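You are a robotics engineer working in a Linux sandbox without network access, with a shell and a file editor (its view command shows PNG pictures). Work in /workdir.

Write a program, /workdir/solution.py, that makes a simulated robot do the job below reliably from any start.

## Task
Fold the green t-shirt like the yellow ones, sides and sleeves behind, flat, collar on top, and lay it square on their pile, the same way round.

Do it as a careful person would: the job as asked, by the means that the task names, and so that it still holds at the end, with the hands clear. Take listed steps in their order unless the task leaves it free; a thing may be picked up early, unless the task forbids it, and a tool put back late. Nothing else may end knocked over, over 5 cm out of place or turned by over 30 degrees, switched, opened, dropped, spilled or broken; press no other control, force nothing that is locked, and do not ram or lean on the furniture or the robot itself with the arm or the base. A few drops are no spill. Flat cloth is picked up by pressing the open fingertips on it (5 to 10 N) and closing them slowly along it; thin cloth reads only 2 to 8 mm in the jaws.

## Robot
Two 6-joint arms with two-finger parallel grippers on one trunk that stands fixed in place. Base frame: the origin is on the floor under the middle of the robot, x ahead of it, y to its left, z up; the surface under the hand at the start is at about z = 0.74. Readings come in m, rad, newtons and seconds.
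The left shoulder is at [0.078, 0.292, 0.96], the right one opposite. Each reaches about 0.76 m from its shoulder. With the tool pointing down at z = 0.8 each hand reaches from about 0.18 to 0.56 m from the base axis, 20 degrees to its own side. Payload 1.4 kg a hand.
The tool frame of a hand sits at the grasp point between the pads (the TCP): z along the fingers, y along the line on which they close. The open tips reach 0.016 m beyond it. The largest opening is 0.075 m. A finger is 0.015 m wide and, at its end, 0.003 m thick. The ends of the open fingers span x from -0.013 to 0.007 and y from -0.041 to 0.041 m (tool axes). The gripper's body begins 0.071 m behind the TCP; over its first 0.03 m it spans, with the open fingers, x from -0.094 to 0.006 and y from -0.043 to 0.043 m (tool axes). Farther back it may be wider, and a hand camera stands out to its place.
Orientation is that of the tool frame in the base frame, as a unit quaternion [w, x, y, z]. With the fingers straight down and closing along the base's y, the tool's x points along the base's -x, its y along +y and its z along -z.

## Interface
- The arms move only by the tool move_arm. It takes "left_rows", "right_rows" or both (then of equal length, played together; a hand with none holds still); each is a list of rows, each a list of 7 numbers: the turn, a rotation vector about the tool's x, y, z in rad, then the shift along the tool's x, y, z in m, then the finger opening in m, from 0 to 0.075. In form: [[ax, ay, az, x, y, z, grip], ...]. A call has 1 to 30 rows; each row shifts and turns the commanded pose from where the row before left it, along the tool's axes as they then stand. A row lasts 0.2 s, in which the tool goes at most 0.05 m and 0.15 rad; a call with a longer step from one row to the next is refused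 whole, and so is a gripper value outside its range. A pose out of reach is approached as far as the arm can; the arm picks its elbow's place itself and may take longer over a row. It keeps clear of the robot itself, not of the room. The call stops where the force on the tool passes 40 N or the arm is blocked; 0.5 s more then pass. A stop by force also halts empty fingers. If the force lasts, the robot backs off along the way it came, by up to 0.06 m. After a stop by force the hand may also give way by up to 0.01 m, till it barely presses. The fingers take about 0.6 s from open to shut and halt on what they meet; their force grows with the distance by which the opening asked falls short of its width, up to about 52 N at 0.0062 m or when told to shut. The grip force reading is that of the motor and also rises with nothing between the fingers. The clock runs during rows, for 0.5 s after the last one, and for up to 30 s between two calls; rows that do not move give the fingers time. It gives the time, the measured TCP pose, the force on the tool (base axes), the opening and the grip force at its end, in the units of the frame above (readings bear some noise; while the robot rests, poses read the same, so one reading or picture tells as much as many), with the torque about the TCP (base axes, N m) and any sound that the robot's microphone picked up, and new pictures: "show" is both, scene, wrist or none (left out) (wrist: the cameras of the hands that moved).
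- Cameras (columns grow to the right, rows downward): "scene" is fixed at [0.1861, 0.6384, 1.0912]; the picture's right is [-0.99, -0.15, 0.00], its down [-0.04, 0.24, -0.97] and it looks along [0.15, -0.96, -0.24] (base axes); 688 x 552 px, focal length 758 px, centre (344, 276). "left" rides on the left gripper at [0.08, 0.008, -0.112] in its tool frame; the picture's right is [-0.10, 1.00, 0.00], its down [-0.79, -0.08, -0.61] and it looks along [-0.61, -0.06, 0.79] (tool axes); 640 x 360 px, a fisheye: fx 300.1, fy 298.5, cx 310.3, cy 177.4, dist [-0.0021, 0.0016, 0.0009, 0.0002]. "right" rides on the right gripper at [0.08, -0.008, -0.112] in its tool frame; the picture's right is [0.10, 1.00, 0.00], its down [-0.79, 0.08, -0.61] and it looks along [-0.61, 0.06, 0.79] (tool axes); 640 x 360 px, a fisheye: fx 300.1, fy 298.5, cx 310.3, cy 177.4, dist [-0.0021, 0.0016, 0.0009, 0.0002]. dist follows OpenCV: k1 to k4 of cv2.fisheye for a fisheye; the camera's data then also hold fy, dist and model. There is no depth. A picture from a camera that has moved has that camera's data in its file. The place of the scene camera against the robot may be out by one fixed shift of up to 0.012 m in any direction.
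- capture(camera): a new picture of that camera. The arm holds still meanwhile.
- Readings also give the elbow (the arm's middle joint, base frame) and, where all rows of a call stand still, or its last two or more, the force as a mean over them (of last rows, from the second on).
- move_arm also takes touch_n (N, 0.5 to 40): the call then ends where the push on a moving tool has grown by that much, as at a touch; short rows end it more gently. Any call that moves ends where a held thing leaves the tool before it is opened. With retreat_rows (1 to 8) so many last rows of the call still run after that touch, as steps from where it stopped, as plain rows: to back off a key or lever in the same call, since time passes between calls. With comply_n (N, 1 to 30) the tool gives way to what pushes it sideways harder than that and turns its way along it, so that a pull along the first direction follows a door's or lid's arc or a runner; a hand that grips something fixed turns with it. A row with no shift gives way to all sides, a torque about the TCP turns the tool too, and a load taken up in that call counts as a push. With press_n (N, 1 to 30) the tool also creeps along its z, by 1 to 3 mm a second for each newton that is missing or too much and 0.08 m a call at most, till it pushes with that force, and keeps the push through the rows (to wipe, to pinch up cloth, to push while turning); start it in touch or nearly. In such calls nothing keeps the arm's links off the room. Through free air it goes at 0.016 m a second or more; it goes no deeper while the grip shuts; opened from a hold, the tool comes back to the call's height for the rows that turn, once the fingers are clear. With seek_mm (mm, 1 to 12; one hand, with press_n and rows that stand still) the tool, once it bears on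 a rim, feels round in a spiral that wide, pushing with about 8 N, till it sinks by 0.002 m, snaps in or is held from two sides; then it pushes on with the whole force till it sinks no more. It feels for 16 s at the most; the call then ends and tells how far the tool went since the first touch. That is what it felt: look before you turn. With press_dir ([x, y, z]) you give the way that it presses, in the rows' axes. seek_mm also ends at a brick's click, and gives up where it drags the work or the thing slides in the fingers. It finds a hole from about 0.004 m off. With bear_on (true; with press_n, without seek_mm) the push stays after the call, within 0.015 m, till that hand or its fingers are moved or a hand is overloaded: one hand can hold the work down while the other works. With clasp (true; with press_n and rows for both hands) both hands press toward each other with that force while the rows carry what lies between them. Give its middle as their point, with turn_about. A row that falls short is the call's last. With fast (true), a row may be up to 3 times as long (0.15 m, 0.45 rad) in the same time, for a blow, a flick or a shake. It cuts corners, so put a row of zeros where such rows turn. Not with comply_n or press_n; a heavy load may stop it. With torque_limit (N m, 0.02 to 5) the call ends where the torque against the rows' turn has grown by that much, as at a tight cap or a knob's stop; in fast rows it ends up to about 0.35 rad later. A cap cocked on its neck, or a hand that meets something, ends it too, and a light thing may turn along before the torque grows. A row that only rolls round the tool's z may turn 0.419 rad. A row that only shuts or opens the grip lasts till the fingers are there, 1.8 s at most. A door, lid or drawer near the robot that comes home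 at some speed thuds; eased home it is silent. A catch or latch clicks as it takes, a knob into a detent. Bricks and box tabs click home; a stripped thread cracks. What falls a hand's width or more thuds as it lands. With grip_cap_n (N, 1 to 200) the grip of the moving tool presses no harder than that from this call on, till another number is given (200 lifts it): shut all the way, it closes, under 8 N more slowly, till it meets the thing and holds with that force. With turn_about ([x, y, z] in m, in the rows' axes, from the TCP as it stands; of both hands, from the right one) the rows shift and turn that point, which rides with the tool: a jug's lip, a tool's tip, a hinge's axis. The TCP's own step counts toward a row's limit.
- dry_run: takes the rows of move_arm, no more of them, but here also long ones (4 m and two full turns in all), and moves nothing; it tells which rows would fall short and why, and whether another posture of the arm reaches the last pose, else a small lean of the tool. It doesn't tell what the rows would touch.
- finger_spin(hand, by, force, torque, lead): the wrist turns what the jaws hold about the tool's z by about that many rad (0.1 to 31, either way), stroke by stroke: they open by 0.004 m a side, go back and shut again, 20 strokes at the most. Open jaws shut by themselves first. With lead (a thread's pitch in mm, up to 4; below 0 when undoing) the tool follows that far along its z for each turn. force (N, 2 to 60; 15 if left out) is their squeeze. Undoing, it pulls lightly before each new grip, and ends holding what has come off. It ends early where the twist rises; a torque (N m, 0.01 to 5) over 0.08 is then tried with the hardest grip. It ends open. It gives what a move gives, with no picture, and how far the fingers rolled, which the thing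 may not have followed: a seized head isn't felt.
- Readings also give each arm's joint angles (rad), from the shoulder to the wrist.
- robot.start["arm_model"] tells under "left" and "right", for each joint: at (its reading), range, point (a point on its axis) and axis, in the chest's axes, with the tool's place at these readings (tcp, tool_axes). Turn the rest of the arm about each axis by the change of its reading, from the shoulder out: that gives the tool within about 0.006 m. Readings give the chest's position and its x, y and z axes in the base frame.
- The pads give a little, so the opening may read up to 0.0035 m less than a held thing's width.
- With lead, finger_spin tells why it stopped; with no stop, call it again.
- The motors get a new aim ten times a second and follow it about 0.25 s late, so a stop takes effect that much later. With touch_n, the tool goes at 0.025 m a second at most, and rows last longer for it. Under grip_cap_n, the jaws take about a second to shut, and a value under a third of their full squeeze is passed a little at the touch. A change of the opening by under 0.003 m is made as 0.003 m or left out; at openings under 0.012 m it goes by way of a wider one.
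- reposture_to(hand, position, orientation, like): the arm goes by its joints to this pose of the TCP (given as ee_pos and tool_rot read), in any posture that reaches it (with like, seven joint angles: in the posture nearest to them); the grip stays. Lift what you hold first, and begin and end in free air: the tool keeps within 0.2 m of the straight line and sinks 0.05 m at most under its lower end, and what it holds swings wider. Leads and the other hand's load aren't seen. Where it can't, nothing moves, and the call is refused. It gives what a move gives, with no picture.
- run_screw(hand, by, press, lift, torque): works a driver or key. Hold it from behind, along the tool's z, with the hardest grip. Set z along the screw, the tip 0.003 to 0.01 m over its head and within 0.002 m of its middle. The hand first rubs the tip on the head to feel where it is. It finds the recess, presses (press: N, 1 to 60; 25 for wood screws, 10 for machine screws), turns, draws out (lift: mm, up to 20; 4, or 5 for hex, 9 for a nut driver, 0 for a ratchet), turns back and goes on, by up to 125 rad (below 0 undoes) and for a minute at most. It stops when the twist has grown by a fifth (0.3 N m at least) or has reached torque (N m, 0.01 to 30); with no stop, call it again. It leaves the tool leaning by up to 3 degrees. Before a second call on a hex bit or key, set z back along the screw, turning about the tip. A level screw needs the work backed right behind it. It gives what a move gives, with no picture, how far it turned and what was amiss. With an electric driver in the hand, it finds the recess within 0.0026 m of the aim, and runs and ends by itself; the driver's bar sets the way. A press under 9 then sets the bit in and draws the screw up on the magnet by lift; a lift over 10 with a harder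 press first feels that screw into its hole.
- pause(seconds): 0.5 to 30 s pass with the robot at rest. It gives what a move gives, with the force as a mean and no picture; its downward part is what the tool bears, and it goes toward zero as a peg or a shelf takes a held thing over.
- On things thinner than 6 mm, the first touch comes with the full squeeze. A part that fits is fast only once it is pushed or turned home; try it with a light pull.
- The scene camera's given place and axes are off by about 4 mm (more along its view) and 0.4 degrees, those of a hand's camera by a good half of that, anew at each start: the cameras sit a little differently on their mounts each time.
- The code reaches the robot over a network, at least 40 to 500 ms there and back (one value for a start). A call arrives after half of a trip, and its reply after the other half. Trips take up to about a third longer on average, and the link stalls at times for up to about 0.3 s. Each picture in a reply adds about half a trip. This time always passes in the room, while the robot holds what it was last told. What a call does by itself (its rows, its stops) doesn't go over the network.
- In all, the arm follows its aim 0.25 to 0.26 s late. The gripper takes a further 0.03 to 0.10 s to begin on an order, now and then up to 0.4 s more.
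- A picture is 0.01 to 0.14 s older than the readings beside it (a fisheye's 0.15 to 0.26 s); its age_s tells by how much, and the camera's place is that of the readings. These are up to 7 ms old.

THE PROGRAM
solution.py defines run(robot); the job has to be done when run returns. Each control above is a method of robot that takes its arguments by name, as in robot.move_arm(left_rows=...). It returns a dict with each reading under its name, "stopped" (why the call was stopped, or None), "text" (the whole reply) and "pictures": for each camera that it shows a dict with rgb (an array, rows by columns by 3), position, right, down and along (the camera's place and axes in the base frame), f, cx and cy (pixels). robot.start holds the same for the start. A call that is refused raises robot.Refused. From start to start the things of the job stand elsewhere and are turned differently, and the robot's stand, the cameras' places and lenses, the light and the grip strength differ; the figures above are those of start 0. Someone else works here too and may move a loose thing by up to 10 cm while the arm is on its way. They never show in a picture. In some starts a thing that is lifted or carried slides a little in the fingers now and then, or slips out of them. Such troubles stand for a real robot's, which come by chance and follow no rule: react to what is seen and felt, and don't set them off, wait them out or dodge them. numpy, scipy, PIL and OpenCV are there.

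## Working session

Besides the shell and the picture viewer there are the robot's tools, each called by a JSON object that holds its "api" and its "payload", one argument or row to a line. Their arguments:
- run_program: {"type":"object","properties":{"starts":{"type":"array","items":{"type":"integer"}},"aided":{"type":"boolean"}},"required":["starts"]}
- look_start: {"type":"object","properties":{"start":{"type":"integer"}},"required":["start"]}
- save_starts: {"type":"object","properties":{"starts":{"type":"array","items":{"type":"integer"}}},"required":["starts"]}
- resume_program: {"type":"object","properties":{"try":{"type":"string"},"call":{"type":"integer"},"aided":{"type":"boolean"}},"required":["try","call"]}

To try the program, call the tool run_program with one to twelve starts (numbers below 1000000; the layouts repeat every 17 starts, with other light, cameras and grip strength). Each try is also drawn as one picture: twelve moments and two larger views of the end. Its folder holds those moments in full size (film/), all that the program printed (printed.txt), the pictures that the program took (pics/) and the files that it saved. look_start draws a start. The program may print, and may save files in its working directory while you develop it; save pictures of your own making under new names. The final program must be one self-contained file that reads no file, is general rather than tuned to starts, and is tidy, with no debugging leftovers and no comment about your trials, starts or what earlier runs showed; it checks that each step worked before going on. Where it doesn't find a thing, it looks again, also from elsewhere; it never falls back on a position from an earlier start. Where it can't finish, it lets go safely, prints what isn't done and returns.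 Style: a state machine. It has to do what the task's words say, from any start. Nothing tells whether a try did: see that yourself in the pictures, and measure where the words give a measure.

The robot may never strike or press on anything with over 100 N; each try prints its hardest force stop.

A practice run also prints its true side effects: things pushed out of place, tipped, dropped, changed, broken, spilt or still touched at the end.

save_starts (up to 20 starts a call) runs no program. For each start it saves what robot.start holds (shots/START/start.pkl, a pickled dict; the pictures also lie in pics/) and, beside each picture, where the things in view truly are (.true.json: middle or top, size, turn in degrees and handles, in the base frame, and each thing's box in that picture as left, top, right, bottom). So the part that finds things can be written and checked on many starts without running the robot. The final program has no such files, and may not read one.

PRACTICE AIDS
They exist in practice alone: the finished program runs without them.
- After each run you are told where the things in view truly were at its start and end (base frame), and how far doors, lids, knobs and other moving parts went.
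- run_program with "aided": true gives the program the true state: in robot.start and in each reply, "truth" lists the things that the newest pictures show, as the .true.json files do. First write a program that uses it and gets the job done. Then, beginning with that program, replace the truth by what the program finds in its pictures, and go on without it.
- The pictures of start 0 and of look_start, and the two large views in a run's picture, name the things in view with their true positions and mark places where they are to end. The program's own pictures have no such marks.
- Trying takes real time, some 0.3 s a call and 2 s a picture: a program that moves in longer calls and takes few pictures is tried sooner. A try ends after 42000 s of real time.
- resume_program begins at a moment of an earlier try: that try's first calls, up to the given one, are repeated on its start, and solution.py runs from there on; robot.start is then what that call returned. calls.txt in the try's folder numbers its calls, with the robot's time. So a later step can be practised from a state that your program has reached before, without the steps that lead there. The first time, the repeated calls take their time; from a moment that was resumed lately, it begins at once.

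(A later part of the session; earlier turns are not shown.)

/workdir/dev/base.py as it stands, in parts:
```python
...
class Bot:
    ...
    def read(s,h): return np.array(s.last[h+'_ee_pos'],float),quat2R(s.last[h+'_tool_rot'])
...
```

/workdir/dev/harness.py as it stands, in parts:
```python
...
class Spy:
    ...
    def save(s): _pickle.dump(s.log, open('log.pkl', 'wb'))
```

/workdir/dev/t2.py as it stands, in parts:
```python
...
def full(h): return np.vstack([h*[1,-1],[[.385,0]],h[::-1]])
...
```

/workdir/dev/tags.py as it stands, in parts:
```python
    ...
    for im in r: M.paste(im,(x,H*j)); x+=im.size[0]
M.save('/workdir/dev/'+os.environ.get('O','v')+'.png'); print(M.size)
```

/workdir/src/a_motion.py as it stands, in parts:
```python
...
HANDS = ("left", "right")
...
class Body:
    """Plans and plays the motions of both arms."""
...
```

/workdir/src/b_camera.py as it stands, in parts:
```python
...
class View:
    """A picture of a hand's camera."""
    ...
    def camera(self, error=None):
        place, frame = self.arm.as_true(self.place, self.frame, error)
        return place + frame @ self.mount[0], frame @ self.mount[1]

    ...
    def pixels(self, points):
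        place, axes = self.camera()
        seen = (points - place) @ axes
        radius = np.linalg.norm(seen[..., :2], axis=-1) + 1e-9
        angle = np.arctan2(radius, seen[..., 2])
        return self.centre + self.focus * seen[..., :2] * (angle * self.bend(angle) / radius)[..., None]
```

{"api": "run_program", "payload": {
  "starts": [206,227,253,259,272,292,307,339,345,364,383,401],
  "aided": true
}}

```text
start 206: the program ran to its end; ended at 88 s after 65 calls; force stops 0; side effects: none; picture: runs/008_start206/film.png
truly, at the start (base frame, m): green t-shirt middle [0.443, 0.014, 0.742], its own corners (two of the hem, then the upper outer ends) [[0.256, -0.159, 0.742], [0.222, 0.14, 0.743], [0.518, 0.254, 0.743], [0.569, -0.204, 0.743]], the middle of its top edge [0.622, 0.034, 0.742], 100% lying open; folded yellow t-shirt middle [0.356, -0.458, 0.77], turned -82.0 degrees; folded yellow t-shirt middle [0.361, -0.449, 0.75], turned -85.0 degrees
truly, at the end (base frame, m): green t-shirt middle [0.499, 0.027, 0.752], its own corners (two of the hem, then the upper outer ends) [[0.41, 0.113, 0.752], [0.593, 0.025, 0.756], [0.547, -0.03, 0.753], [0.538, 0.066, 0.747]], the middle of its top edge [0.62, 0.011, 0.742], 31% lying open; folded yellow t-shirt middle [0.356, -0.458, 0.77], turned -82.0 degrees; folded yellow t-shirt middle [0.361, -0.449, 0.75], turned -85.0 degrees

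start 227: the program ran to its end; ended at 117 s after 66 calls; force stops 0; side effects: none; picture: runs/008_start227/film.png
truly, at the start (base frame, m): green t-shirt middle [0.435, -0.015, 0.742], its own corners (two of the hem, then the upper outer ends) [[0.214, -0.141, 0.742], [0.248, 0.159, 0.742], [0.562, 0.203, 0.743], [0.509, -0.255, 0.743]], the middle of its top edge [0.614, -0.035, 0.742], 100% lying open; folded yellow t-shirt middle [0.31, -0.442, 0.77], turned -99.0 degrees; folded yellow t-shirt middle [0.314, -0.438, 0.75], turned -102.0 degrees
truly, at the end (base frame, m): green t-shirt middle [0.33, -0.427, 0.791], its own corners (two of the hem, then the upper outer ends) [[0.391, -0.384, 0.783], [0.39, -0.489, 0.782], [0.43, -0.522, 0.758], [0.383, -0.342, 0.741]], the middle of its top edge [0.409, -0.489, 0.773], 33% lying open; folded yellow t-shirt middle [0.31, -0.442, 0.77], turned -99.0 degrees; folded yellow t-shirt middle [0.314, -0.438, 0.75], turned -102.0 degrees

start 253: the program ran to its end; ended at 103 s after 65 calls; force stops 0; side effects: none; picture: runs/008_start253/film.png
truly, at the start (base frame, m): green t-shirt middle [0.419, 0.014, 0.742], its own corners (two of the hem, then the upper outer ends) [[0.204, -0.122, 0.742], [0.225, 0.178, 0.743], [0.536, 0.236, 0.743], [0.504, -0.223, 0.743]], the middle of its top edge [0.598, 0.001, 0.742], 100% lying open; folded yellow t-shirt middle [0.39, -0.432, 0.77], turned -53.0 degrees; folded yellow t-shirt middle [0.39, -0.43, 0.75], turned -56.0 degrees
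truly, at the end (base frame, m): green t-shirt middle [0.468, -0.004, 0.753], its own corners (two of the hem, then the upper outer ends) [[0.484, 0.032, 0.775], [0.57, -0.009, 0.746], [0.49, -0.046, 0.76], [0.514, 0.024, 0.745]], the middle of its top edge [0.579, -0.027, 0.742], 30% lying open; folded yellow t-shirt middle [0.39, -0.432, 0.77], turned -53.0 degrees; folded yellow t-shirt middle [0.39, -0.43, 0.75], turned -56.0 degrees

start 259: the program ran to its end; ended at 98 s after 65 calls; force stops 0; side effects: none; picture: runs/008_start259/film.png
truly, at the start (base frame, m): green t-shirt middle [0.407, 0.011, 0.742], its own corners (two of the hem, then the upper outer ends) [[0.191, -0.124, 0.742], [0.214, 0.176, 0.742], [0.525, 0.233, 0.743], [0.49, -0.227, 0.743]], the middle of its top edge [0.586, -0.003, 0.742], 100% lying open; folded yellow t-shirt middle [0.327, -0.398, 0.77], turned -76.0 degrees; folded yellow t-shirt middle [0.331, -0.388, 0.75], turned -79.0 degrees
truly, at the end (base frame, m): green t-shirt middle [0.366, -0.398, 0.799], its own corners (two of the hem, then the upper outer ends) [[0.384, -0.28, 0.77], [0.437, -0.42, 0.761], [0.475, -0.396, 0.761], [0.469, -0.393, 0.79]], the middle of its top edge [0.425, -0.352, 0.812], 24% lying open; folded yellow t-shirt middle [0.327, -0.398, 0.77], turned -76.0 degrees; folded yellow t-shirt middle [0.331, -0.388, 0.75], turned -79.0 degrees

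start 272: the program ran to its end; ended at 55 s after 34 calls; force stops 0; side effects: none; picture: runs/008_start272/film.png
truly, at the start (base frame, m): green t-shirt middle [0.392, 0.003, 0.742], its own corners (two of the hem, then the upper outer ends) [[0.2, -0.163, 0.742], [0.175, 0.137, 0.742], [0.474, 0.241, 0.743], [0.511, -0.218, 0.743]], the middle of its top edge [0.571, 0.018, 0.742], 100% lying open; folded yellow t-shirt middle [0.371, -0.377, 0.77], turned -84.0 degrees; folded yellow t-shirt middle [0.377, -0.369, 0.75], turned -87.0 degrees
truly, at the end (base frame, m): green t-shirt middle [0.368, 0.009, 0.747], its own corners (two of the hem, then the upper outer ends) [[0.178, -0.052, 0.751], [0.182, 0.124, 0.744], [0.484, 0.0, 0.753], [0.456, 0.058, 0.751]], the middle of its top edge [0.545, 0.026, 0.742], 59% lying open; folded yellow t-shirt middle [0.371, -0.377, 0.77], turned -84.0 degrees; folded yellow t-shirt middle [0.377, -0.369, 0.75], turned -87.0 degrees

start 292: the program ran to its end; ended at 118 s after 89 calls; force stops 0; side effects: none; picture: runs/008_start292/film.png
truly, at the start (base frame, m): green t-shirt middle [0.45, 0.024, 0.742], its own corners (two of the hem, then the upper outer ends) [[0.278, -0.163, 0.742], [0.22, 0.132, 0.742], [0.505, 0.269, 0.743], [0.593, -0.183, 0.743]], the middle of its top edge [0.626, 0.059, 0.742], 100% lying open; folded yellow t-shirt middle [0.494, -0.439, 0.77], turned -79.0 degrees; folded yellow t-shirt middle [0.498, -0.43, 0.75], turned -82.0 degrees
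truly, at the end (base frame, m): green t-shirt middle [0.465, -0.088, 0.747], its own corners (two of the hem, then the upper outer ends) [[0.284, -0.126, 0.772], [0.273, -0.063, 0.751], [0.575, -0.096, 0.753], [0.545, -0.051, 0.747]], the middle of its top edge [0.64, -0.078, 0.742], 58% lying open; folded yellow t-shirt middle [0.494, -0.439, 0.77], turned -79.0 degrees; folded yellow t-shirt middle [0.498, -0.43, 0.75], turned -82.0 degrees

start 307: the program ran to its end; ended at 125 s after 87 calls; force stops 0; side effects: none; picture: runs/008_start307/film.png
truly, at the start (base frame, m): green t-shirt middle [0.43, 0.004, 0.742], its own corners (two of the hem, then the upper outer ends) [[0.265, -0.19, 0.742], [0.196, 0.103, 0.742], [0.475, 0.251, 0.743], [0.581, -0.197, 0.743]], the middle of its top edge [0.605, 0.046, 0.742], 100% lying open; folded yellow t-shirt middle [0.322, -0.475, 0.77], turned -83.0 degrees; folded yellow t-shirt middle [0.327, -0.466, 0.75], turned -85.0 degrees
truly, at the end (base frame, m): green t-shirt middle [0.317, -0.442, 0.799], its own corners (two of the hem, then the upper outer ends) [[0.286, -0.352, 0.781], [0.248, -0.411, 0.811], [0.365, -0.419, 0.794], [0.372, -0.451, 0.787]], the middle of its top edge [0.329, -0.375, 0.798], 23% lying open; folded yellow t-shirt middle [0.322, -0.475, 0.77], turned -83.0 degrees; folded yellow t-shirt middle [0.327, -0.466, 0.75], turned -85.0 degrees

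start 339: the program ran to its end; ended at 114 s after 88 calls; force stops 0; side effects: none; picture: runs/008_start339/film.png
truly, at the start (base frame, m): green t-shirt middle [0.512, -0.011, 0.742], its own corners (two of the hem, then the upper outer ends) [[0.324, -0.182, 0.742], [0.292, 0.118, 0.742], [0.588, 0.229, 0.743], [0.636, -0.229, 0.743]], the middle of its top edge [0.691, 0.008, 0.742], 100% lying open; folded yellow t-shirt middle [0.476, -0.484, 0.77], turned -94.0 degrees; folded yellow t-shirt middle [0.481, -0.48, 0.75], turned -97.0 degrees
truly, at the end (base frame, m): green t-shirt middle [0.447, -0.411, 0.776], its own corners (two of the hem, then the upper outer ends) [[0.517, -0.309, 0.742], [0.337, -0.342, 0.75], [0.48, -0.448, 0.783], [0.499, -0.381, 0.741]], the middle of its top edge [0.492, -0.433, 0.787], 37% lying open; folded yellow t-shirt middle [0.477, -0.494, 0.77], turned -93.0 degrees

start 345: the program ran to its end; ended at 116 s after 86 calls; force stops 0; side effects: none; picture: runs/008_start345/film.png
truly, at the start (base frame, m): green t-shirt middle [0.466, -0.083, 0.742], its own corners (two of the hem, then the upper outer ends) [[0.275, -0.25, 0.742], [0.248, 0.05, 0.743], [0.546, 0.156, 0.743], [0.587, -0.303, 0.743]], the middle of its top edge [0.645, -0.067, 0.742], 100% lying open; folded yellow t-shirt middle [0.414, -0.454, 0.77], turned -63.0 degrees; folded yellow t-shirt middle [0.415, -0.445, 0.75], turned -66.0 degrees
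truly, at the end (base frame, m): green t-shirt middle [0.363, -0.121, 0.746], its own corners (two of the hem, then the upper outer ends) [[0.182, -0.138, 0.756], [0.169, -0.093, 0.739], [0.469, -0.136, 0.755], [0.443, -0.08, 0.748]], the middle of its top edge [0.539, -0.112, 0.742], 55% lying open; folded yellow t-shirt middle [0.414, -0.454, 0.77], turned -63.0 degrees; folded yellow t-shirt middle [0.415, -0.445, 0.75], turned -66.0 degrees

start 364: the program ran to its end; ended at 106 s after 87 calls; force stops 0; side effects: none; picture: runs/008_start364/film.png
truly, at the start (base frame, m): green t-shirt middle [0.439, 0.062, 0.742], its own corners (two of the hem, then the upper outer ends) [[0.318, -0.161, 0.742], [0.19, 0.111, 0.742], [0.433, 0.313, 0.743], [0.629, -0.104, 0.743]], the middle of its top edge [0.602, 0.138, 0.742], 100% lying open; folded yellow t-shirt middle [0.379, -0.352, 0.77], turned -63.0 degrees; folded yellow t-shirt middle [0.381, -0.344, 0.75], turned -65.0 degrees
truly, at the end (base frame, m): green t-shirt middle [0.345, -0.044, 0.746], its own corners (two of the hem, then the upper outer ends) [[0.203, -0.225, 0.743], [0.152, -0.074, 0.753], [0.348, 0.187, 0.742], [0.431, -0.008, 0.75]], the middle of its top edge [0.514, 0.01, 0.742], 75% lying open; folded yellow t-shirt middle [0.379, -0.352, 0.77], turned -63.0 degrees; folded yellow t-shirt middle [0.381, -0.344, 0.75], turned -65.0 degrees

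start 383: the program ran to its end; ended at 135 s after 88 calls; force stops 0; side effects: none; picture: runs/008_start383/film.png
truly, at the start (base frame, m): green t-shirt middle [0.528, 0.131, 0.742], its own corners (two of the hem, then the upper outer ends) [[0.356, -0.057, 0.742], [0.297, 0.239, 0.742], [0.582, 0.377, 0.743], [0.672, -0.075, 0.743]], the middle of its top edge [0.704, 0.167, 0.742], 100% lying open; folded yellow t-shirt middle [0.39, -0.283, 0.77], turned -69.0 degrees; folded yellow t-shirt middle [0.392, -0.273, 0.75], turned -72.0 degrees
truly, at the end (base frame, m): green t-shirt middle [0.364, -0.252, 0.787], its own corners (two of the hem, then the upper outer ends) [[0.433, -0.19, 0.776], [0.256, -0.23, 0.822], [0.419, -0.237, 0.782], [0.419, -0.263, 0.787]], the middle of its top edge [0.487, -0.245, 0.78], 34% lying open; folded yellow t-shirt middle [0.399, -0.3, 0.77], turned -66.0 degrees; folded yellow t-shirt middle [0.393, -0.275, 0.75], turned -72.0 degrees

start 401: the program ran to its end; ended at 119 s after 86 calls; force stops 0; side effects: none; picture: runs/008_start401/film.png
truly, at the start (base frame, m): green t-shirt middle [0.559, 0.112, 0.742], its own corners (two of the hem, then the upper outer ends) [[0.447, -0.116, 0.742], [0.308, 0.152, 0.743], [0.543, 0.363, 0.743], [0.755, -0.045, 0.743]], the middle of its top edge [0.719, 0.195, 0.742], 100% lying open; folded yellow t-shirt middle [0.418, -0.289, 0.77], turned -110.0 degrees; folded yellow t-shirt middle [0.421, -0.287, 0.75], turned -113.0 degrees
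truly, at the end (base frame, m): green t-shirt middle [0.402, -0.247, 0.785], its own corners (two of the hem, then the upper outer ends) [[0.263, -0.172, 0.742], [0.316, -0.207, 0.749], [0.499, -0.261, 0.796], [0.441, -0.277, 0.808]], the middle of its top edge [0.425, -0.177, 0.792], 35% lying open; folded yellow t-shirt middle [0.418, -0.289, 0.77], turned -110.0 degrees; folded yellow t-shirt middle [0.421, -0.287, 0.75], turned -113.0 degrees
```

```bash
cd /workdir; for r in runs/008*; do echo "== $r"; grep -h -E "STOP|FAIL|TRAVEL" $r/say.txt | cut -c1-150; done; cut -c1-175 runs/008_start227/say.txt
```

```text
== runs/008_start206
  STOP right off None ['left hand out of rea: row 1 (row 1: the arm would meet the other arm; short by 0.011 m and 0.035 rad)']
  STOP half over None ["left hand out of rea: row 7 (row 7: the arm would meet the robot's body; short by 0.02 m and 0.035 rad)"]
  TRAVEL failed half over
== runs/008_start227
  STOP right off None ['right hand out of re: row 2 (row 2: the arm would meet the other arm; short by 0.007 m and 0.017 rad)']
  STOP right done None ['left hand out of rea: row 1 (row 1: the arm would meet the other arm; short by 0.019 m and 0.105 rad)']
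  TRAVEL failed right done
  STOP left off None ['right hand out of re: row 1 (row 1: the arm would meet the other arm; short by 0.014 m and 0.035 rad)']
  STOP half over None ["right hand out of re: row 6 (row 6: the arm would meet the robot's body; short by 0.022 m and 0.035 rad)"]
  TRAVEL failed half over
== runs/008_start253
  STOP right fold None ['right hand out of re: row 12 (row 12: the arm would meet the other arm; short by 0.014 m and 0.035 rad)']
  STOP left off None ['right hand out of re: row 2 (row 2: the arm would meet the other arm; short by 0.016 m and 0.035 rad)']
  STOP half over None ["left hand out of rea: row 6 (row 6: the arm would meet the robot's body; short by 0.015 m and 0.035 rad)"]
  TRAVEL failed half over
== runs/008_start259
  STOP left off None ['right hand out of re: row 2 (row 2: the arm would meet the other arm; short by 0.007 m and 0.0 rad)']
  STOP half over None ["left hand out of rea: row 6 (row 6: the arm would meet the robot's body; short by 0.007 m and 0.017 rad)"]
  TRAVEL failed half over
== runs/008_start272
  STOP right over None ["left hand out of rea: row 7 (row 7: the arm would meet the robot's body; short by 0.016 m and 0.017 rad)"]
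  TRAVEL failed right over
  STOP right off None ['left hand out of rea: row 2 (row 2: the arm would meet the other arm; short by 0.007 m and 0.0 rad)']
  STOP left over None ["right hand out of re: row 7 (row 7: the arm would meet the robot's body; short by 0.023 m and 0.087 rad)"]
  TRAVEL failed left over
  STOP left over None ["right hand out of re: row 2 (row 2: the arm would meet the robot's body; short by 0.007 m and 0.035 rad)"]
  TRAVEL failed left over
  STOP left off None ['left hand out of rea: row 1 (row 1: the arm would meet the other arm; short by 0.004 m and 0.0 rad)']
  STOP left done None ['right hand out of re: row 1 (row 1: the arm would meet the other arm; short by 0.043 m and 0.227 rad)']
  TRAVEL failed left done
FAILED left done the arms cannot make the move
== runs/008_start292
  STOP right over None ["left hand out of rea: row 9 (row 9: the arm would meet the robot's body; short by 0.011 m and 0.035 rad)"]
  TRAVEL failed right over
  STOP right done None ['left hand out of rea: row 4 (row 4: the arm would meet the other arm; short by 0.022 m and 0.087 rad)']
  TRAVEL failed right done
  STOP half over None ["left hand out of rea: row 6 (row 6: the arm would meet the robot's body; short by 0.023 m and 0.035 rad)"]
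  TRAVEL failed half over
== runs/008_start307
  STOP right fold None ['right hand out of re: row 13 (row 13: the arm would meet the other arm; short by 0.019 m and 0.035 rad)']
  STOP right off None ['left hand out of rea: row 2 (row 2: the arm would meet the other arm; short by 0.009 m and 0.035 rad)']
  STOP left off None ['left hand out of rea: row 2 (row 2: the arm would meet the other arm; short by 0.007 m and 0.0 rad)']
  STOP half over None ["left hand out of rea: row 7 (row 7: the arm would meet the robot's body; short by 0.025 m and 0.035 rad)"]
  TRAVEL failed half over
== runs/008_start339
  STOP right off None ['left hand out of rea: row 2 (row 2: the arm would meet the other arm; short by 0.009 m and 0.017 rad)']
  STOP left fold None ['left hand out of rea: row 12 (row 12: the arm would meet the other arm; short by 0.02 m and 0.052 rad)']
  STOP left off None ['left hand out of rea: row 2 (row 2: the arm would meet the other arm; short by 0.005 m and 0.017 rad)']
  STOP left done None ['right hand out of re: row 1 (row 1: the arm would meet the other arm; short by 0.013 m and 0.052 rad)']
  TRAVEL failed left done
  STOP half over None ["left hand out of rea: row 6 (row 6: the arm would meet the robot's body; short by 0.005 m and 0.017 rad)"]
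  TRAVEL failed half over
== runs/008_start345
  STOP left off stopped in row 2 (left hand): the arm was blocked (arm near the other arm); the commanded pose is now the measured one []
== runs/008_start364
  STOP right fold None ["left hand out of rea: row 13 (row 13: the arm would meet the robot's body; short by 0.005 m and 0.035 rad)"]
  STOP right off None ["left hand out of rea: row 1 (row 1: the arm would meet the robot's body; short by 0.004 m and 0.017 rad)"]
  STOP half over None ["left hand out of rea: row 7 (row 7: the arm would meet the robot's body; short by 0.018 m and 0.017 rad)"]
  TRAVEL failed half over
== runs/008_start383
  STOP right over None ["left hand out of rea: row 7 (row 7: the arm would meet the robot's body; short by 0.006 m and 0.017 rad)"]
  TRAVEL failed right over
  STOP right fold None ['right hand out of re: row 13 (row 13: the arm would meet the other arm; short by 0.014 m and 0.035 rad)']
  STOP right off None ['right hand out of re: row 2 (row 2: the arm would meet the other arm; short by 0.012 m and 0.017 rad)']
  STOP right done None ['left hand out of rea: row 1 (row 1: the arm would meet the other arm; short by 0.044 m and 0.175 rad)']
  TRAVEL failed right done
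  STOP left off None ['right hand out of re: row 3 (row 3: the arm would meet the other arm; short by 0.01 m and 0.0 rad)']
== runs/008_start401
  STOP right fold None ['right hand out of re: row 13 (row 13: the arm would meet the other arm; short by 0.024 m and 0.052 rad)']
  STOP right off None ['right hand out of re: row 1 (row 1: the arm would meet the other arm; short by 0.009 m and 0.035 rad)']
  STOP left fold None ['left hand out of rea: row 13 (row 13: the arm would meet the other arm; short by 0.014 m and 0.017 rad)']
1 survey n=4 t=1.6 rt=5 | l [371,58,960,-9,-2,4] d[1,-2,0] F[-3,3,-2] w=75.0/0 | r [421,-399,959,9,-1,3] d[1,1,-1] F[-2,1,-2] w=75.0/0
5 look n=5 t=3.9 rt=16 | l [424,149,968,-76,9,0] d[-6,-1,-2] F[3,-2,0] w=75.0/0 | r [422,-149,969,77,-8,0] d[-7,1,-1] F[2,2,1] w=75.0/0
cal left [2.757 3.392 0.402] [-3.549 -7.577 -0.378] [3.3, 2.8, 6.3]
cal right [-1.04   0.051 -3.383] [-0.593  3.888 -2.443] [2.8, 1.2, 2.3]
9 right over n=8 t=8.6 rt=38 | l [240,-125,773,-12,1,-8] d[-1,15,0] F[-2,4,0] w=26.0/0 | r [491,-252,779,-35,-1,0] d[2,-5,5] F[0,0,0] w=26.4/0
10 right near n=2 t=9.6 rt=47 | l [238,-137,755,-7,0,-8] d[0,3,1] F[0,1,2] w=26.0/0 | r [491,-247,756,-39,0,-1] d[2,0,2] F[0,0,1] w=26.4/0
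11 right press n=6 t=11.4 rt=140 | l [236,-138,747,-7,0,-8] d[-2,2,-7] F[3,-1,10] w=26.0/0 | r [491,-247,739,-39,0,-1] d[2,0,-15] F[-3,0,3] w=26.4/0
12 right shut n=6 t=18.6 rt=668 | l [233,-138,747,-7,0,-9] d[-3,2,4] F[2,2,9] w=4.7/11 | r [493,-244,739,-40,1,-1] d[4,3,4] F[3,0,5] w=3.1/6
13 right fold n=13 t=22.0 rt=958 | l [244,-52,752,-3,24,-6] d[-3,-4,-2] F[-2,4,2] w=4.7/9 | r [526,-10,762,9,20,12] d[5,-1,4] F[-2,0,0] w=1.5/51
14 right open n=1 t=23.3 rt=1035 | l [243,-50,752,-3,25,-6] d[-4,-2,-2] F[-2,4,1] w=19.5/0 | r [528,-8,762,10,20,13] d[7,1,4] F[-4,-2,0] w=19.8/0
15 right off n=4 t=24.6 rt=1102 | l [242,-18,768,-3,26,-6] d[-8,1,-34] F[2,-2,0] w=19.5/0 | r [532,14,775,11,21,15] d[7,-7,-31] F[0,0,1] w=19.8/0
  STOP right off None ['right hand out of re: row 2 (row 2: the arm would meet the other arm; short by 0.007 m and 0.017 rad)']
16 right done n=7 t=26.5 rt=1208 | l [258,-14,790,-11,22,-8] d[-170,-172,-181] F[2,-3,0] w=75.0/0 | r [531,-11,798,18,16,17] d[98,135,-173] F[-4,-2,0] w=75.0/0
  STOP right done None ['left hand out of rea: row 1 (row 1: the arm would meet the other arm; short by 0.019 m and 0.105 rad)']
  TRAVEL failed right done
17 right done n=7 t=29.4 rt=1221 | l [427,152,969,-75,10,0] d[-3,2,-1] F[0,-1,0] w=75.0/0 | r [434,-145,968,77,-10,1] d[4,5,-2] F[1,2,2] w=75.0/0
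RES right done 0.77 0.78 [[-3,-16,28],[-10,144,2],[297,220,2],[304,14,22],[371,-12,2]]
21 left over n=8 t=33.1 rt=1238 | l [532,187,778,22,0,5] d[4,-2,4] F[-4,1,0] w=25.7/0 | r [255,131,772,2,-2,-4] d[-7,-15,-2] F[-2,-3,0] w=26.0/0
22 left near n=2 t=34.2 rt=1242 | l [531,187,757,26,0,4] d[2,-3,3] F[0,0,0] w=25.7/0 | r [257,141,753,-2,-1,-3] d[-4,-5,-1] F[-2,-4,0] w=26.0/0
23 left press n=6 t=36.1 rt=1315 | l [533,185,742,26,0,4] d[4,-5,-12] F[-4,1,8] w=25.7/0 | r [255,142,742,-2,0,-4] d[-5,-5,-12] F[3,1,13] w=26.0/0
24 left shut n=6 t=47.6 rt=1972 | l [535,180,742,27,-2,4] d[4,-8,5] F[-2,0,9] w=2.5/16 | r [253,140,742,-2,-1,-4] d[-5,-6,5] F[2,0,12] w=1.9/50
25 left fold n=13 t=51.0 rt=2129 | l [514,-47,764,-17,-21,19] d[6,1,6] F[-1,2,2] w=2.5/16 | r [242,52,751,0,-19,-6] d[-7,-3,-3] F[-1,-4,1] w=1.9/50
26 left open n=1 t=52.1 rt=2192 | l [516,-51,765,-18,-22,20] d[8,-2,6] F[-5,4,2] w=19.5/0 | r [241,52,751,0,-19,-6] d[-7,-3,-3] F[-1,-1,0] w=19.8/0
27 left off n=4 t=53.2 rt=2245 | l [512,-61,767,-18,-22,21] d[9,16,-38] F[2,0,0] w=19.5/0 | r [239,48,751,0,-20,-6] d[-3,24,-51] F[2,4,0] w=19.8/0
  STOP left off None ['right hand out of re: row 1 (row 1: the arm would meet the other arm; short by 0.014 m and 0.035 rad)']
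28 left done n=7 t=55.7 rt=2315 | l [430,139,965,-75,10,3] d[0,-10,-5] F[2,0,1] w=75.0/0 | r [428,-149,969,76,-10,1] d[-2,1,-1] F[0,0,0] w=74.7/0
RES left done 0.773 0.56 [[-11,-10,27],[-9,52,15],[305,-5,30],[300,8,7],[362,-13,2]]
32 half over n=6 t=58.8 rt=2329 | l [215,114,768,-96,-3,37] d[-6,14,-3] F[2,0,-1] w=32.2/0 | r [226,-67,788,86,0,19] d[21,-8,9] F[1,2,-1] w=32.2/0
  STOP half over None ["right hand out of re: row 6 (row 6: the arm would meet the robot's body; short by 0.022 m and 0.035 rad)"]
  TRAVEL failed half over
33 half over n=1 t=59.6 rt=2331 | l [227,95,776,-98,2,42] d[5,-4,3] F[0,0,1] w=32.2/0 | r [207,-57,779,85,1,22] d[2,1,0] F[1,0,-1] w=32.2/0
34 half near n=2 t=60.6 rt=2345 | l [220,81,761,-98,1,42] d[0,-5,4] F[-1,2,1] w=32.2/0 | r [206,-47,761,85,1,23] d[1,4,0] F[-1,0,1] w=32.2/0
35 half press n=6 t=62.5 rt=2404 | l [221,75,756,-98,1,42] d[1,-12,-1] F[0,1,2] w=32.2/0 | r [207,-43,754,84,1,23] d[1,8,-7] F[0,0,1] w=32.2/0
36 half shut n=6 t=69.4 rt=2815 | l [222,74,757,-98,1,42] d[2,-3,8] F[1,1,0] w=1.9/26 | r [208,-41,754,84,1,23] d[2,4,6] F[0,-1,1] w=1.2/23
37 half fold n=18 t=73.8 rt=3031 | l [574,8,794,-97,11,37] d[-2,-6,21] F[-4,1,0] w=1.9/26 | r [558,-101,778,82,-8,29] d[-5,-1,6] F[-3,-1,0] w=1.2/23
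38 half open n=1 t=75.0 rt=3070 | l [575,8,794,-97,11,37] d[-1,-6,22] F[-2,1,1] w=23.9/0 | r [563,-101,780,82,-9,30] d[0,0,7] F[-5,-1,0] w=24.2/0
39 half off n=4 t=76.6 rt=3087 | l [603,15,839,-95,16,38] d[1,-6,17] F[4,0,0] w=23.9/0 | r [588,-115,824,82,-9,29] d[2,-2,2] F[0,0,-1] w=24.2/0
40 half done n=5 t=78.3 rt=3092 | l [435,145,979,-79,11,4] d[4,-4,9] F[2,-1,1] w=74.7/0 | r [433,-146,972,78,-10,3] d[3,3,2] F[2,2,1] w=75.0/0
RES half done 0.782 0.3 [[321,-29,17],[341,16,6],[315,-9,20],[305,8,5],[366,-11,2]]
RES half done 0.782 0.3 [[173,-89,9],[361,-89,3],[356,86,4],[191,83,13],[366,-11,2]]
PACK half done [ 0.504 -0.03 ] -6.6 [0.188 0.214] 0.0068
46 watch n=3 t=80.7 rt=3104 | l [440,251,867,-87,-2,25] d[-10,11,7] F[-2,0,1] w=74.7/0 | r [353,-258,932,41,0,3] d[-6,-8,2] F[2,1,0] w=75.0/0
47 pack over n=5 t=82.5 rt=3108 | r [418,-32,794,81,0,11] d[3,-3,7] F[-3,-2,-1] w=38.1/0
48 pack near n=2 t=83.5 rt=3112 | r [421,-26,772,83,-1,12] d[4,0,4] F[0,-2,1] w=38.1/0
49 pack press n=6 t=85.3 rt=3146 | r [422,-21,754,83,-1,12] d[5,4,-13] F[-2,-2,1] w=38.1/0
50 pack shut n=6 t=96.8 rt=3361 | r [422,-21,753,83,0,12] d[5,1,3] F[1,1,0] w=4.3/10
51 carry0 n=4 t=98.3 rt=3390 | r [426,-19,818,84,-20,12] d[0,1,-2] F[2,2,-1] w=4.3/10
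53 carry1 n=9 t=101.1 rt=3433 | r [488,-56,967,73,-14,13] d[11,1,4] F[-3,-3,-1] w=4.3/10
55 carry2 n=24 t=106.8 rt=3505 | r [438,-460,958,-98,9,12] d[0,2,-4] F[-2,0,-1] w=4.0/8
57 carry3 n=7 t=109.2 rt=3551 | r [331,-442,886,-100,11,14] d[1,3,-6] F[2,0,0] w=4.0/8
59 carry4 n=8 t=111.8 rt=3605 | r [222,-422,793,-100,12,18] d[3,5,-6] F[2,0,0] w=4.0/9
61 pack open n=1 t=113.1 rt=3630 | r [223,-423,793,-100,12,18] d[4,4,-6] F[1,-1,0] w=35.0/0
62 pack off n=4 t=114.6 rt=3643 | r [206,-424,842,-101,-3,21] d[11,-1,-8] F[-2,0,0] w=35.0/0
63 end n=6 t=116.5 rt=3647 | l [416,23,884,-92,1,36] d[-4,4,4] F[-1,0,-1] w=74.7/0 | r [355,-453,964,-12,-1,4] d[5,-4,-6] F[-2,0,-1] w=75.0/0
RES end 0.82 0.33 [[-95,41,58],[-28,-76,50],[126,-71,14],[90,125,36],[105,-31,33]]
RES end 0.82 0.33 [[71,70,43],[86,-34,42],[131,-60,18],[56,110,1],[105,-31,33]]
```

```bash
cd /workdir/dev; cat > lib.py <<'E'
import sys,glob,re,pickle,os
exec(open('/workdir/src/a_motion.py').read()); exec(open('/workdir/src/b_camera.py').read())
np.set_printoptions(precision=3,suppress=True,linewidth=170)
def runs(pre,starts='all'):
    R=sorted(glob.glob(f'/workdir/runs/{pre}_*'),key=no); return [r for r in R if (starts=='all' or str(no(r)) in starts.split(',')) and os.path.exists(r+'/log.pkl')]
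def no(r): return int(re.findall(r'start(\d+)',r)[0])
def load(r):
    L=pickle.load(open(r+'/log.pkl','rb'))
    class R: start=L[0]
    return L,Body(R)
def view(b,d,h,err=None):
    b.reply=d
    if err is not None: b.arms[h].error=err[h]
    return View(b,h,d['pictures'][h])
def views(L,b,tag,hands=HANDS):
    out=[]
    for h in hands:
        c=[d for d in L if d['tag']==tag and d['pictures'] and h in d['pictures']]
        if c: out.append(view(b,c[-1],h,L[-1]['error']))
    return out
def truth(r,name):
    t=r.get('truth')
    if isinstance(t,dict): t=t.get('things')
    return [x for x in (t or []) if name in x['name']]
E
cat > top.py <<'E'
from lib import *
from PIL import Image
# usage: top.py cols run starts x0,x1,y0,y1,res tag[/z] ...   (merged top view of both hand cameras)
cols=int(sys.argv[1]); *box,res=map(float,sys.argv[4].split(',')); ims=[]
X,Y=np.meshgrid(np.arange(box[1],box[0],-res),np.arange(box[3],box[2],-res),indexing='ij')
for r in runs(sys.argv[2],sys.argv[3]):
    L,b=load(r)
    for a in sys.argv[5:]:
        tag,z=(a.split('/')+['0.748'])[:2]; P=np.stack([X,Y,X*0+float(z)],-1); im=np.zeros((*X.shape,3),np.uint8); best=np.full(X.shape,-9.)
        for v in views(L,b,tag):
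            uv=v.pixels(P).astype(np.float32); rgb=v.picture['rgb']; i=cv2.remap(rgb,uv[...,0],uv[...,1],cv2.INTER_LINEAR)
            ok=cv2.erode(cv2.morphologyEx((v.green|(rgb[...,0]>105)).astype(np.uint8),cv2.MORPH_CLOSE,np.ones((7,7))),np.ones((5,5)))
            sc=cv2.remap(ok,uv[...,0],uv[...,1],cv2.INTER_NEAREST)-np.linalg.norm(P-v.camera()[0],axis=-1); m=sc>best; im[m]=i[m]; best[m]=sc[m]
        im=(255*(im/255)**0.75).astype(np.uint8); px=lambda x,y:(int((box[3]-y)/res),int((box[1]-x)/res))
        for x in np.arange(0.1,0.8,0.05):
            for y in np.arange(-0.7,0.5,0.05): cv2.circle(im,px(x,y),0,(0,0,255),-1)
        cv2.putText(im,f'{no(r)} {tag}',(2,12),0,0.42,(255,0,255),1); ims.append(im)
ims+=[ims[0]*0]*(-len(ims)%cols)
M=np.vstack([np.hstack(ims[i:i+cols]) for i in range(0,len(ims),cols)]); Image.fromarray(M).save('/workdir/dev/'+os.environ.get('O','v')+'.png'); print(M.shape)
E
python top.py 8 008 all .12,.70,-.28,.30,.0026 slid "right done" "left done" "half done"
```

```text
(1344, 1792, 3)
```

View /workdir/dev/v.png

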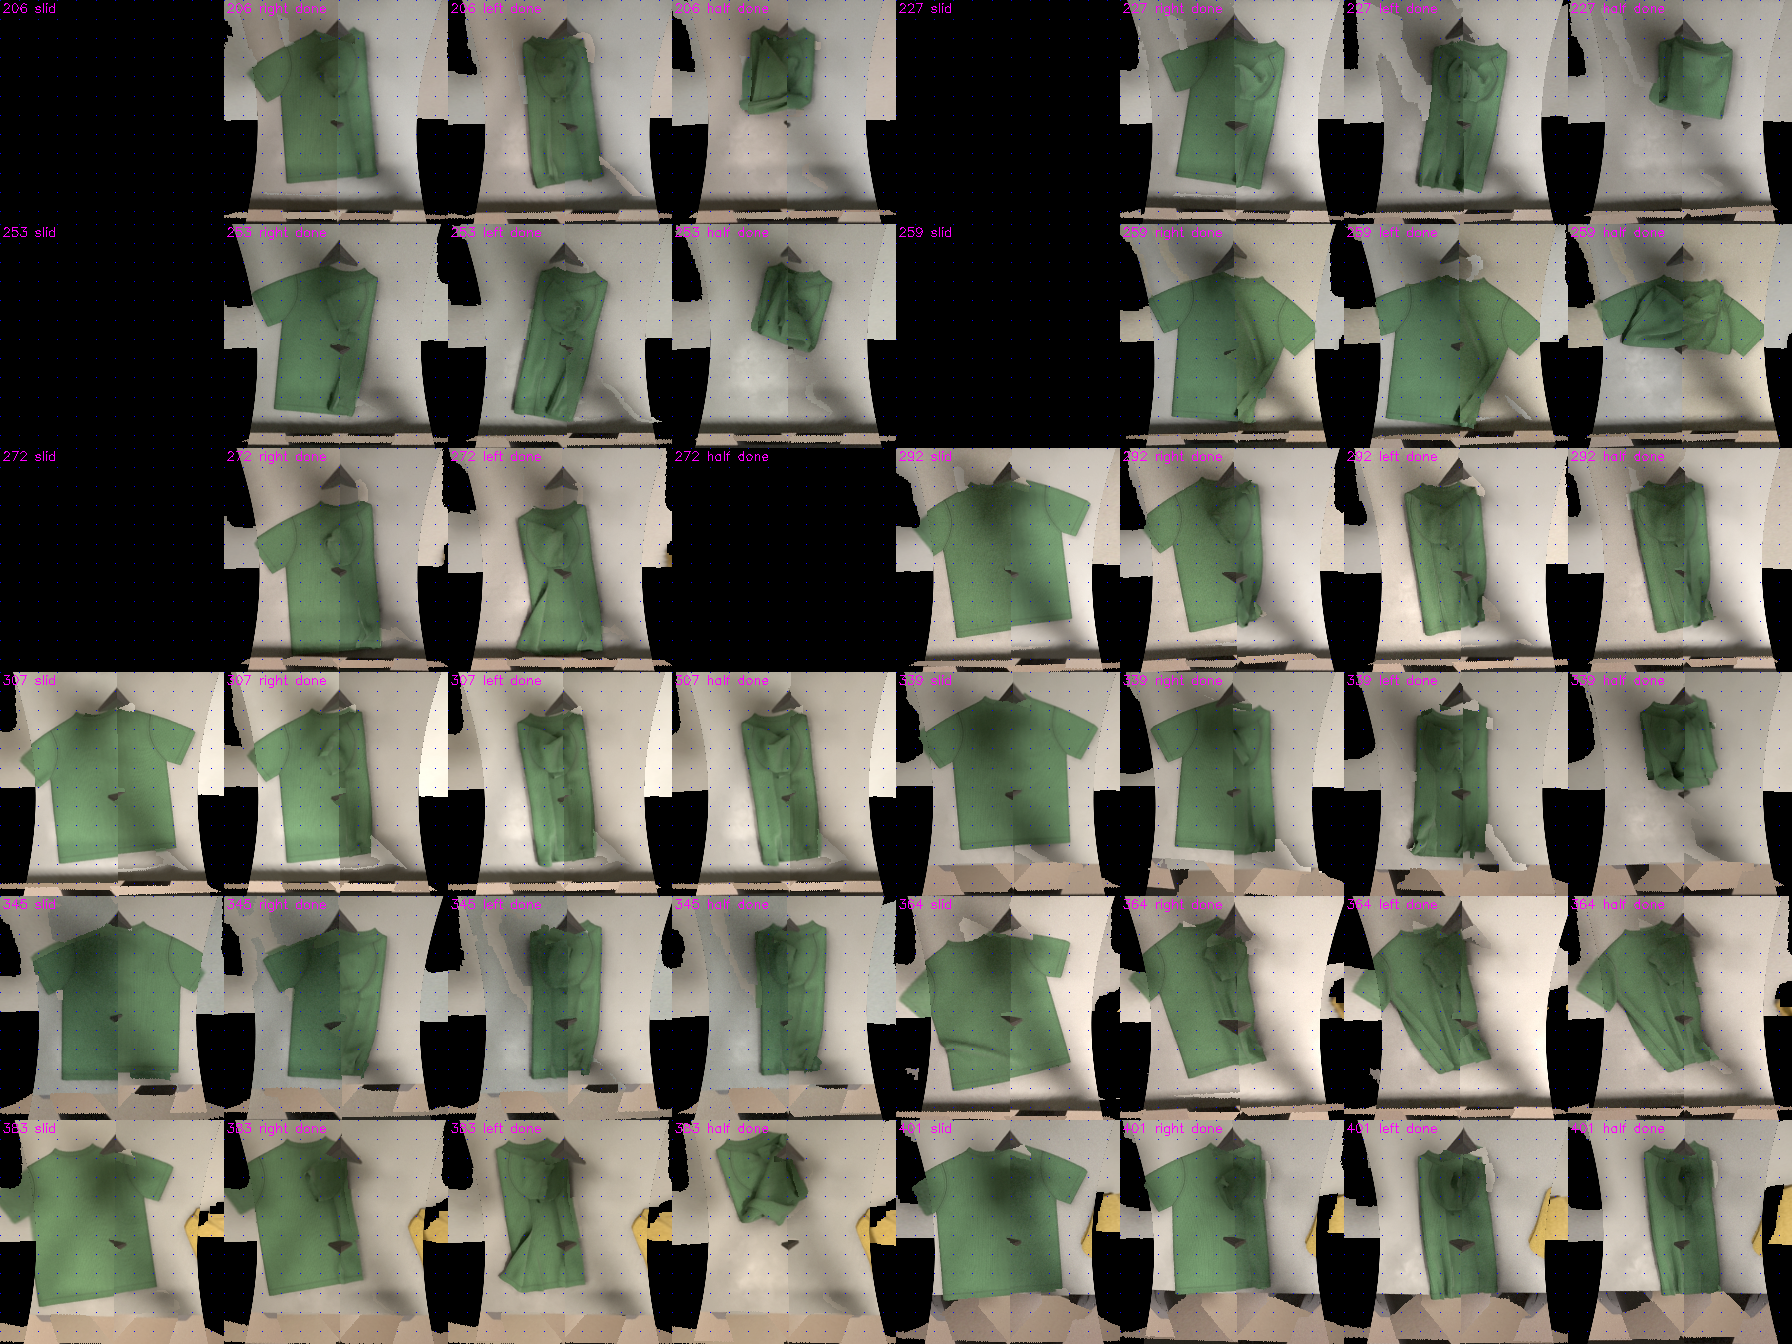

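```bash
cd /workdir; for s in 206 259 307 364 253 292; do echo "== $s"; grep -h -E "^cal| press | shut | slide n" runs/008_start$s/say.txt | sed -E 's/ n=[0-9]+//; s/\[[-0-9]+,[-0-9]+,([0-9]{3}),[-0-9]+,[-0-9]+,([-0-9]+)\]/z\1 l\2/g' | cut -c1-150; done
```

```text
== 206
cal left [ 1.705  1.332 -0.654] [-0.778  0.309  4.8  ] [0.7, 2.0, 1.2]
cal right [0.53  0.454 2.528] [ 3.597 -0.676 -0.677] [1.5, 1.9, 2.2]
11 right press t=11.8 rt=152 | l z751 l0 d[-2,0,-3] F[0,2,9] w=26.5/0 | r z741 l5 d[0,2,-13] F[0,0,6] w=26.3/0
12 right shut t=13.4 rt=277 | l z751 l-1 d[-4,2,4] F[3,-2,12] w=3.1/54 | r z741 l5 d[0,5,4] F[-4,-1,7] w=1.8/54
22 left press t=29.1 rt=911 | l z745 l4 d[1,-2,-9] F[-3,2,10] w=25.7/0 | r z746 l-10 d[-3,-4,-8] F[4,1,10] w=26.5/0
23 left shut t=30.3 rt=979 | l z746 l4 d[4,-6,4] F[-1,1,9] w=2.3/54 | r z746 l-10 d[-2,-6,5] F[4,2,11] w=2.3/54
34 half press t=47.1 rt=1507 | l z758 l37 d[3,-10,-1] F[-1,2,4] w=32.0/0 | r z755 l37 d[1,12,-4] F[-1,-1,1] w=32.0/0
35 half shut t=48.3 rt=1571 | l z758 l37 d[3,-4,8] F[0,1,2] w=1.8/54 | r z755 l37 d[2,4,8] F[1,-1,1] w=0.0/41
48 pack press t=65.1 rt=2096 | r z754 l14 d[4,6,-13] F[0,0,1] w=29.4/0
49 pack shut t=66.2 rt=2154 | r z754 l14 d[5,2,4] F[0,-2,2] w=0.0/42
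== 259
cal left [1.105 4.17  2.479] [ 7.234 -8.635  5.615] [1.7, 2.2, 3.3]
cal right [-4.393  1.886  6.279] [-10.559   2.533  -7.237] [2.9, 3.2, 4.0]
11 right press t=12.2 rt=194 | l z755 l-20 d[-6,5,1] F[3,0,8] w=25.7/0 | r z738 l-5 d[-3,1,-16] F[0,-1,0] w=26.2/0
12 right shut t=18.1 rt=631 | l z755 l-20 d[-6,3,6] F[-1,3,6] w=2.2/58 | r z737 l-5 d[1,2,3] F[-4,0,1] w=0.0/24
22 left press t=35.9 rt=1173 | l z748 l2 d[0,0,-6] F[-3,1,9] w=26.2/0 | r z737 l-10 d[-4,0,-17] F[0,-2,2] w=26.4/0
23 left shut t=37.6 rt=1255 | l z748 l2 d[2,-3,5] F[0,0,11] w=0.0/43 | r z736 l-10 d[-1,0,4] F[-1,-2,2] w=0.0/40
34 half press t=55.1 rt=1671 | l z762 l45 d[-2,-7,6] F[2,3,9] w=31.7/0 | r z749 l52 d[-6,11,-4] F[-1,-1,0] w=32.4/0
35 half shut t=56.7 rt=1756 | l z761 l44 d[4,-5,7] F[-1,1,4] w=1.9/58 | r z749 l52 d[3,3,5] F[0,1,1] w=1.7/58
48 pack press t=74.4 rt=2122 | r z753 l13 d[4,5,-14] F[-1,-1,0] w=46.1/0
49 pack shut t=75.8 rt=2187 | r z752 l13 d[5,3,3] F[-2,-2,0] w=2.6/58
== 307
cal left [ 2.228  1.259 -1.518] [ 5.021 -4.095 -1.317] [1.5, 1.5, 1.6]
cal right [-1.522  0.577 -3.166] [-2.979  3.187  1.713] [0.8, 0.9, 1.2]
10 slide near t=10.7 rt=39 | l z754 l-5 d[0,5,0] F[0,0,2] w=45.1/0 | r z755 l1 d[1,-3,1] F[-1,-1,1] w=45.1/0
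11 slide press t=12.7 rt=105 | l z742 l-5 d[0,4,-12] F[1,1,6] w=45.1/0 | r z744 l1 d[2,-2,-10] F[0,-2,10] w=44.9/0
12 slide t=14.5 rt=238 | l z742 l-3 d[-8,1,4] F[-1,-2,8] w=44.9/0 | r z744 l1 d[2,-8,4] F[1,-3,10] w=44.9/0
20 right press t=25.6 rt=456 | l z746 l-5 d[-5,4,-8] F[0,2,8] w=26.0/0 | r z742 l3 d[-3,0,-12] F[1,-1,8] w=26.2/0
21 right shut t=27.6 rt=600 | l z746 l-6 d[-6,4,4] F[-1,4,8] w=2.1/46 | r z742 l3 d[0,4,4] F[-3,-1,9] w=2.1/57
31 left press t=45.9 rt=1254 | l z741 l-8 d[2,-2,-13] F[0,0,2] w=26.0/0 | r z748 l-15 d[-8,-5,-6] F[3,2,9] w=25.8/1
32 left shut t=47.3 rt=1336 | l z741 l-8 d[4,-1,4] F[1,0,4] w=1.6/58 | r z748 l-15 d[-8,-9,6] F[4,2,9] w=1.8/57
43 half press t=65.7 rt=1900 | l z755 l20 d[0,-6,-5] F[0,1,1] w=31.7/0 | r z754 l48 d[-3,8,-2] F[0,-1,2] w=32.2/0
44 half shut t=67.2 rt=1966 | l z755 l20 d[1,-2,5] F[1,0,1] w=0.0/44 | r z754 l48 d[-2,0,6] F[0,0,0] w=0.0/42
57 twist press t=86.1 rt=2097 | r z756 l10 d[3,1,-15] F[-2,-3,1] w=75.0/0
70 pack press t=102.9 rt=2411 | r z754 l15 d[5,1,-13] F[-1,-1,1] w=49.9/0
71 pack shut t=104.2 rt=2454 | r z754 l15 d[1,1,4] F[-2,-1,2] w=2.3/53
== 364
cal left [ 1.586  0.315 -0.976] [  6.718 -11.702   8.544] [2.9, 1.4, 5.9]
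cal right [ 3.166 -0.347  1.739] [ 6.684 -1.824  5.789] [2.2, 3.2, 5.0]
10 slide near t=8.4 rt=48 | l z754 l-11 d[2,5,0] F[1,0,1] w=45.1/0 | r z756 l4 d[1,-2,2] F[-1,0,1] w=45.1/0
11 slide press t=10.2 rt=161 | l z753 l-11 d[2,4,-1] F[1,0,10] w=45.1/0 | r z749 l4 d[1,-1,-5] F[0,-1,11] w=44.9/0
12 slide t=11.9 rt=295 | l z752 l-7 d[-13,4,4] F[-1,-3,7] w=44.9/0 | r z751 l6 d[13,1,5] F[5,0,14] w=44.5/0
20 right press t=21.8 rt=524 | l z754 l2 d[-4,4,0] F[-2,2,9] w=26.4/0 | r z750 l9 d[-1,-1,-4] F[-5,-3,8] w=26.2/0
21 right shut t=23.3 rt=623 | l z754 l2 d[-4,5,4] F[-1,4,7] w=2.6/45 | r z750 l9 d[1,2,4] F[-4,-2,8] w=1.5/53
31 left press t=39.3 rt=1392 | l z749 l-4 d[-5,1,-5] F[1,2,11] w=26.2/0 | r z755 l-14 d[-12,-9,1] F[5,3,10] w=26.0/0
32 left shut t=41.0 rt=1480 | l z749 l-4 d[0,-3,4] F[2,1,9] w=0.0/39 | r z755 l-15 d[-12,-9,7] F[4,2,9] w=2.0/46
43 half press t=58.0 rt=1960 | l z755 l32 d[-1,-4,-4] F[-2,8,17] w=31.6/0 | r z755 l33 d[0,7,-4] F[0,-6,16] w=32.5/0
44 half shut t=59.3 rt=2002 | l z755 l33 d[-3,-1,4] F[0,1,1] w=0.0/40 | r z754 l33 d[-5,-1,5] F[0,-6,17] w=0.0/40
57 twist press t=75.5 rt=2128 | r z757 l10 d[4,3,-14] F[-3,-4,0] w=74.6/0
70 pack press t=89.3 rt=2405 | r z756 l5 d[4,3,-12] F[-2,-4,3] w=37.7/0
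71 pack shut t=90.5 rt=2450 | r z756 l6 d[4,1,4] F[-2,-2,5] w=0.0/40
== 253
cal left [3.85  1.498 0.602] [-3.558  5.448  1.574] [1.6, 1.2, 1.1]
cal right [-0.153 -1.359  1.343] [ 2.195  2.877 -1.479] [2.5, 0.9, 1.3]
11 right press t=13.7 rt=168 | l z751 l-14 d[-2,0,-3] F[2,2,9] w=26.4/0 | r z742 l-10 d[-1,4,-12] F[4,-1,10] w=26.0/0
12 right shut t=20.7 rt=685 | l z751 l-15 d[-3,1,4] F[1,2,8] w=3.2/17 | r z742 l-11 d[2,5,4] F[-2,-1,7] w=1.6/54
22 left press t=38.4 rt=1258 | l z744 l4 d[0,0,-9] F[-4,1,10] w=26.4/0 | r z745 l-10 d[-5,-4,-8] F[-1,-5,8] w=26.4/1
23 left shut t=40.8 rt=1449 | l z745 l4 d[1,-3,4] F[1,0,11] w=2.4/54 | r z746 l-10 d[-5,-6,5] F[3,0,9] w=2.0/54
34 half press t=57.9 rt=2139 | l z760 l44 d[4,-10,3] F[-2,3,6] w=32.8/0 | r z754 l48 d[-4,14,-2] F[0,0,2] w=31.6/0
35 half shut t=60.3 rt=2235 | l z761 l45 d[7,-6,10] F[0,2,6] w=2.0/54 | r z753 l47 d[2,4,8] F[0,-1,1] w=0.0/41
48 pack press t=78.2 rt=2614 | r z754 l13 d[5,7,-13] F[-1,-1,2] w=38.0/0
49 pack shut t=80.5 rt=2679 | r z754 l13 d[6,4,4] F[-1,0,1] w=0.0/42
== 292
cal left [ 3.316  0.62  -1.249] [ 1.306 -7.629  2.091] [1.8, 2.9, 2.2]
cal right [-2.323  0.727  5.001] [-4.775  1.349 -6.153] [2.3, 3.0, 3.8]
10 slide near t=8.9 rt=36 | l z755 l1 d[4,1,1] F[-1,1,2] w=45.0/0 | r z754 l0 d[0,-2,0] F[-2,-1,1] w=45.0/0
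11 slide press t=10.8 rt=101 | l z744 l1 d[4,0,-10] F[0,1,7] w=45.0/0 | r z739 l1 d[1,0,-15] F[1,0,1] w=45.0/0
12 slide t=12.2 rt=199 | l z745 l1 d[-2,-4,5] F[-1,-4,10] w=44.7/0 | r z737 l1 d[7,-4,2] F[5,-2,15] w=44.7/0
21 right press t=24.3 rt=459 | l z750 l-2 d[0,-4,-4] F[0,1,8] w=26.4/0 | r z737 l12 d[2,0,-17] F[-5,-1,4] w=26.4/0
22 right shut t=27.4 rt=717 | l z750 l-3 d[1,-2,4] F[0,-2,11] w=3.3/39 | r z737 l12 d[3,4,3] F[-6,-1,5] w=1.8/52
33 left press t=45.3 rt=1355 | l z742 l2 d[-1,1,-12] F[-3,2,9] w=26.4/0 | r z740 l-6 d[-11,-12,-14] F[3,2,11] w=26.4/0
34 left shut t=48.1 rt=1524 | l z742 l2 d[2,-4,4] F[-3,1,9] w=1.2/52 | r z741 l-7 d[-10,-12,6] F[0,-4,7] w=2.1/52
45 half press t=64.6 rt=2008 | l z756 l34 d[1,-9,-3] F[-2,1,1] w=32.1/0 | r z753 l35 d[-2,12,-6] F[0,0,1] w=32.4/0
46 half shut t=66.8 rt=2100 | l z756 l34 d[1,-3,6] F[0,1,3] w=0.0/38 | r z753 l34 d[0,5,6] F[1,0,0] w=0.0/36
59 twist press t=83.3 rt=2200 | r z758 l11 d[6,2,-14] F[0,-1,1] w=74.7/0
72 pack press t=97.5 rt=2410 | r z751 l17 d[7,0,-16] F[-3,-2,0] w=37.8/0
73 pack shut t=99.6 rt=2440 | r z752 l17 d[3,1,5] F[-2,-2,0] w=0.0/40
```

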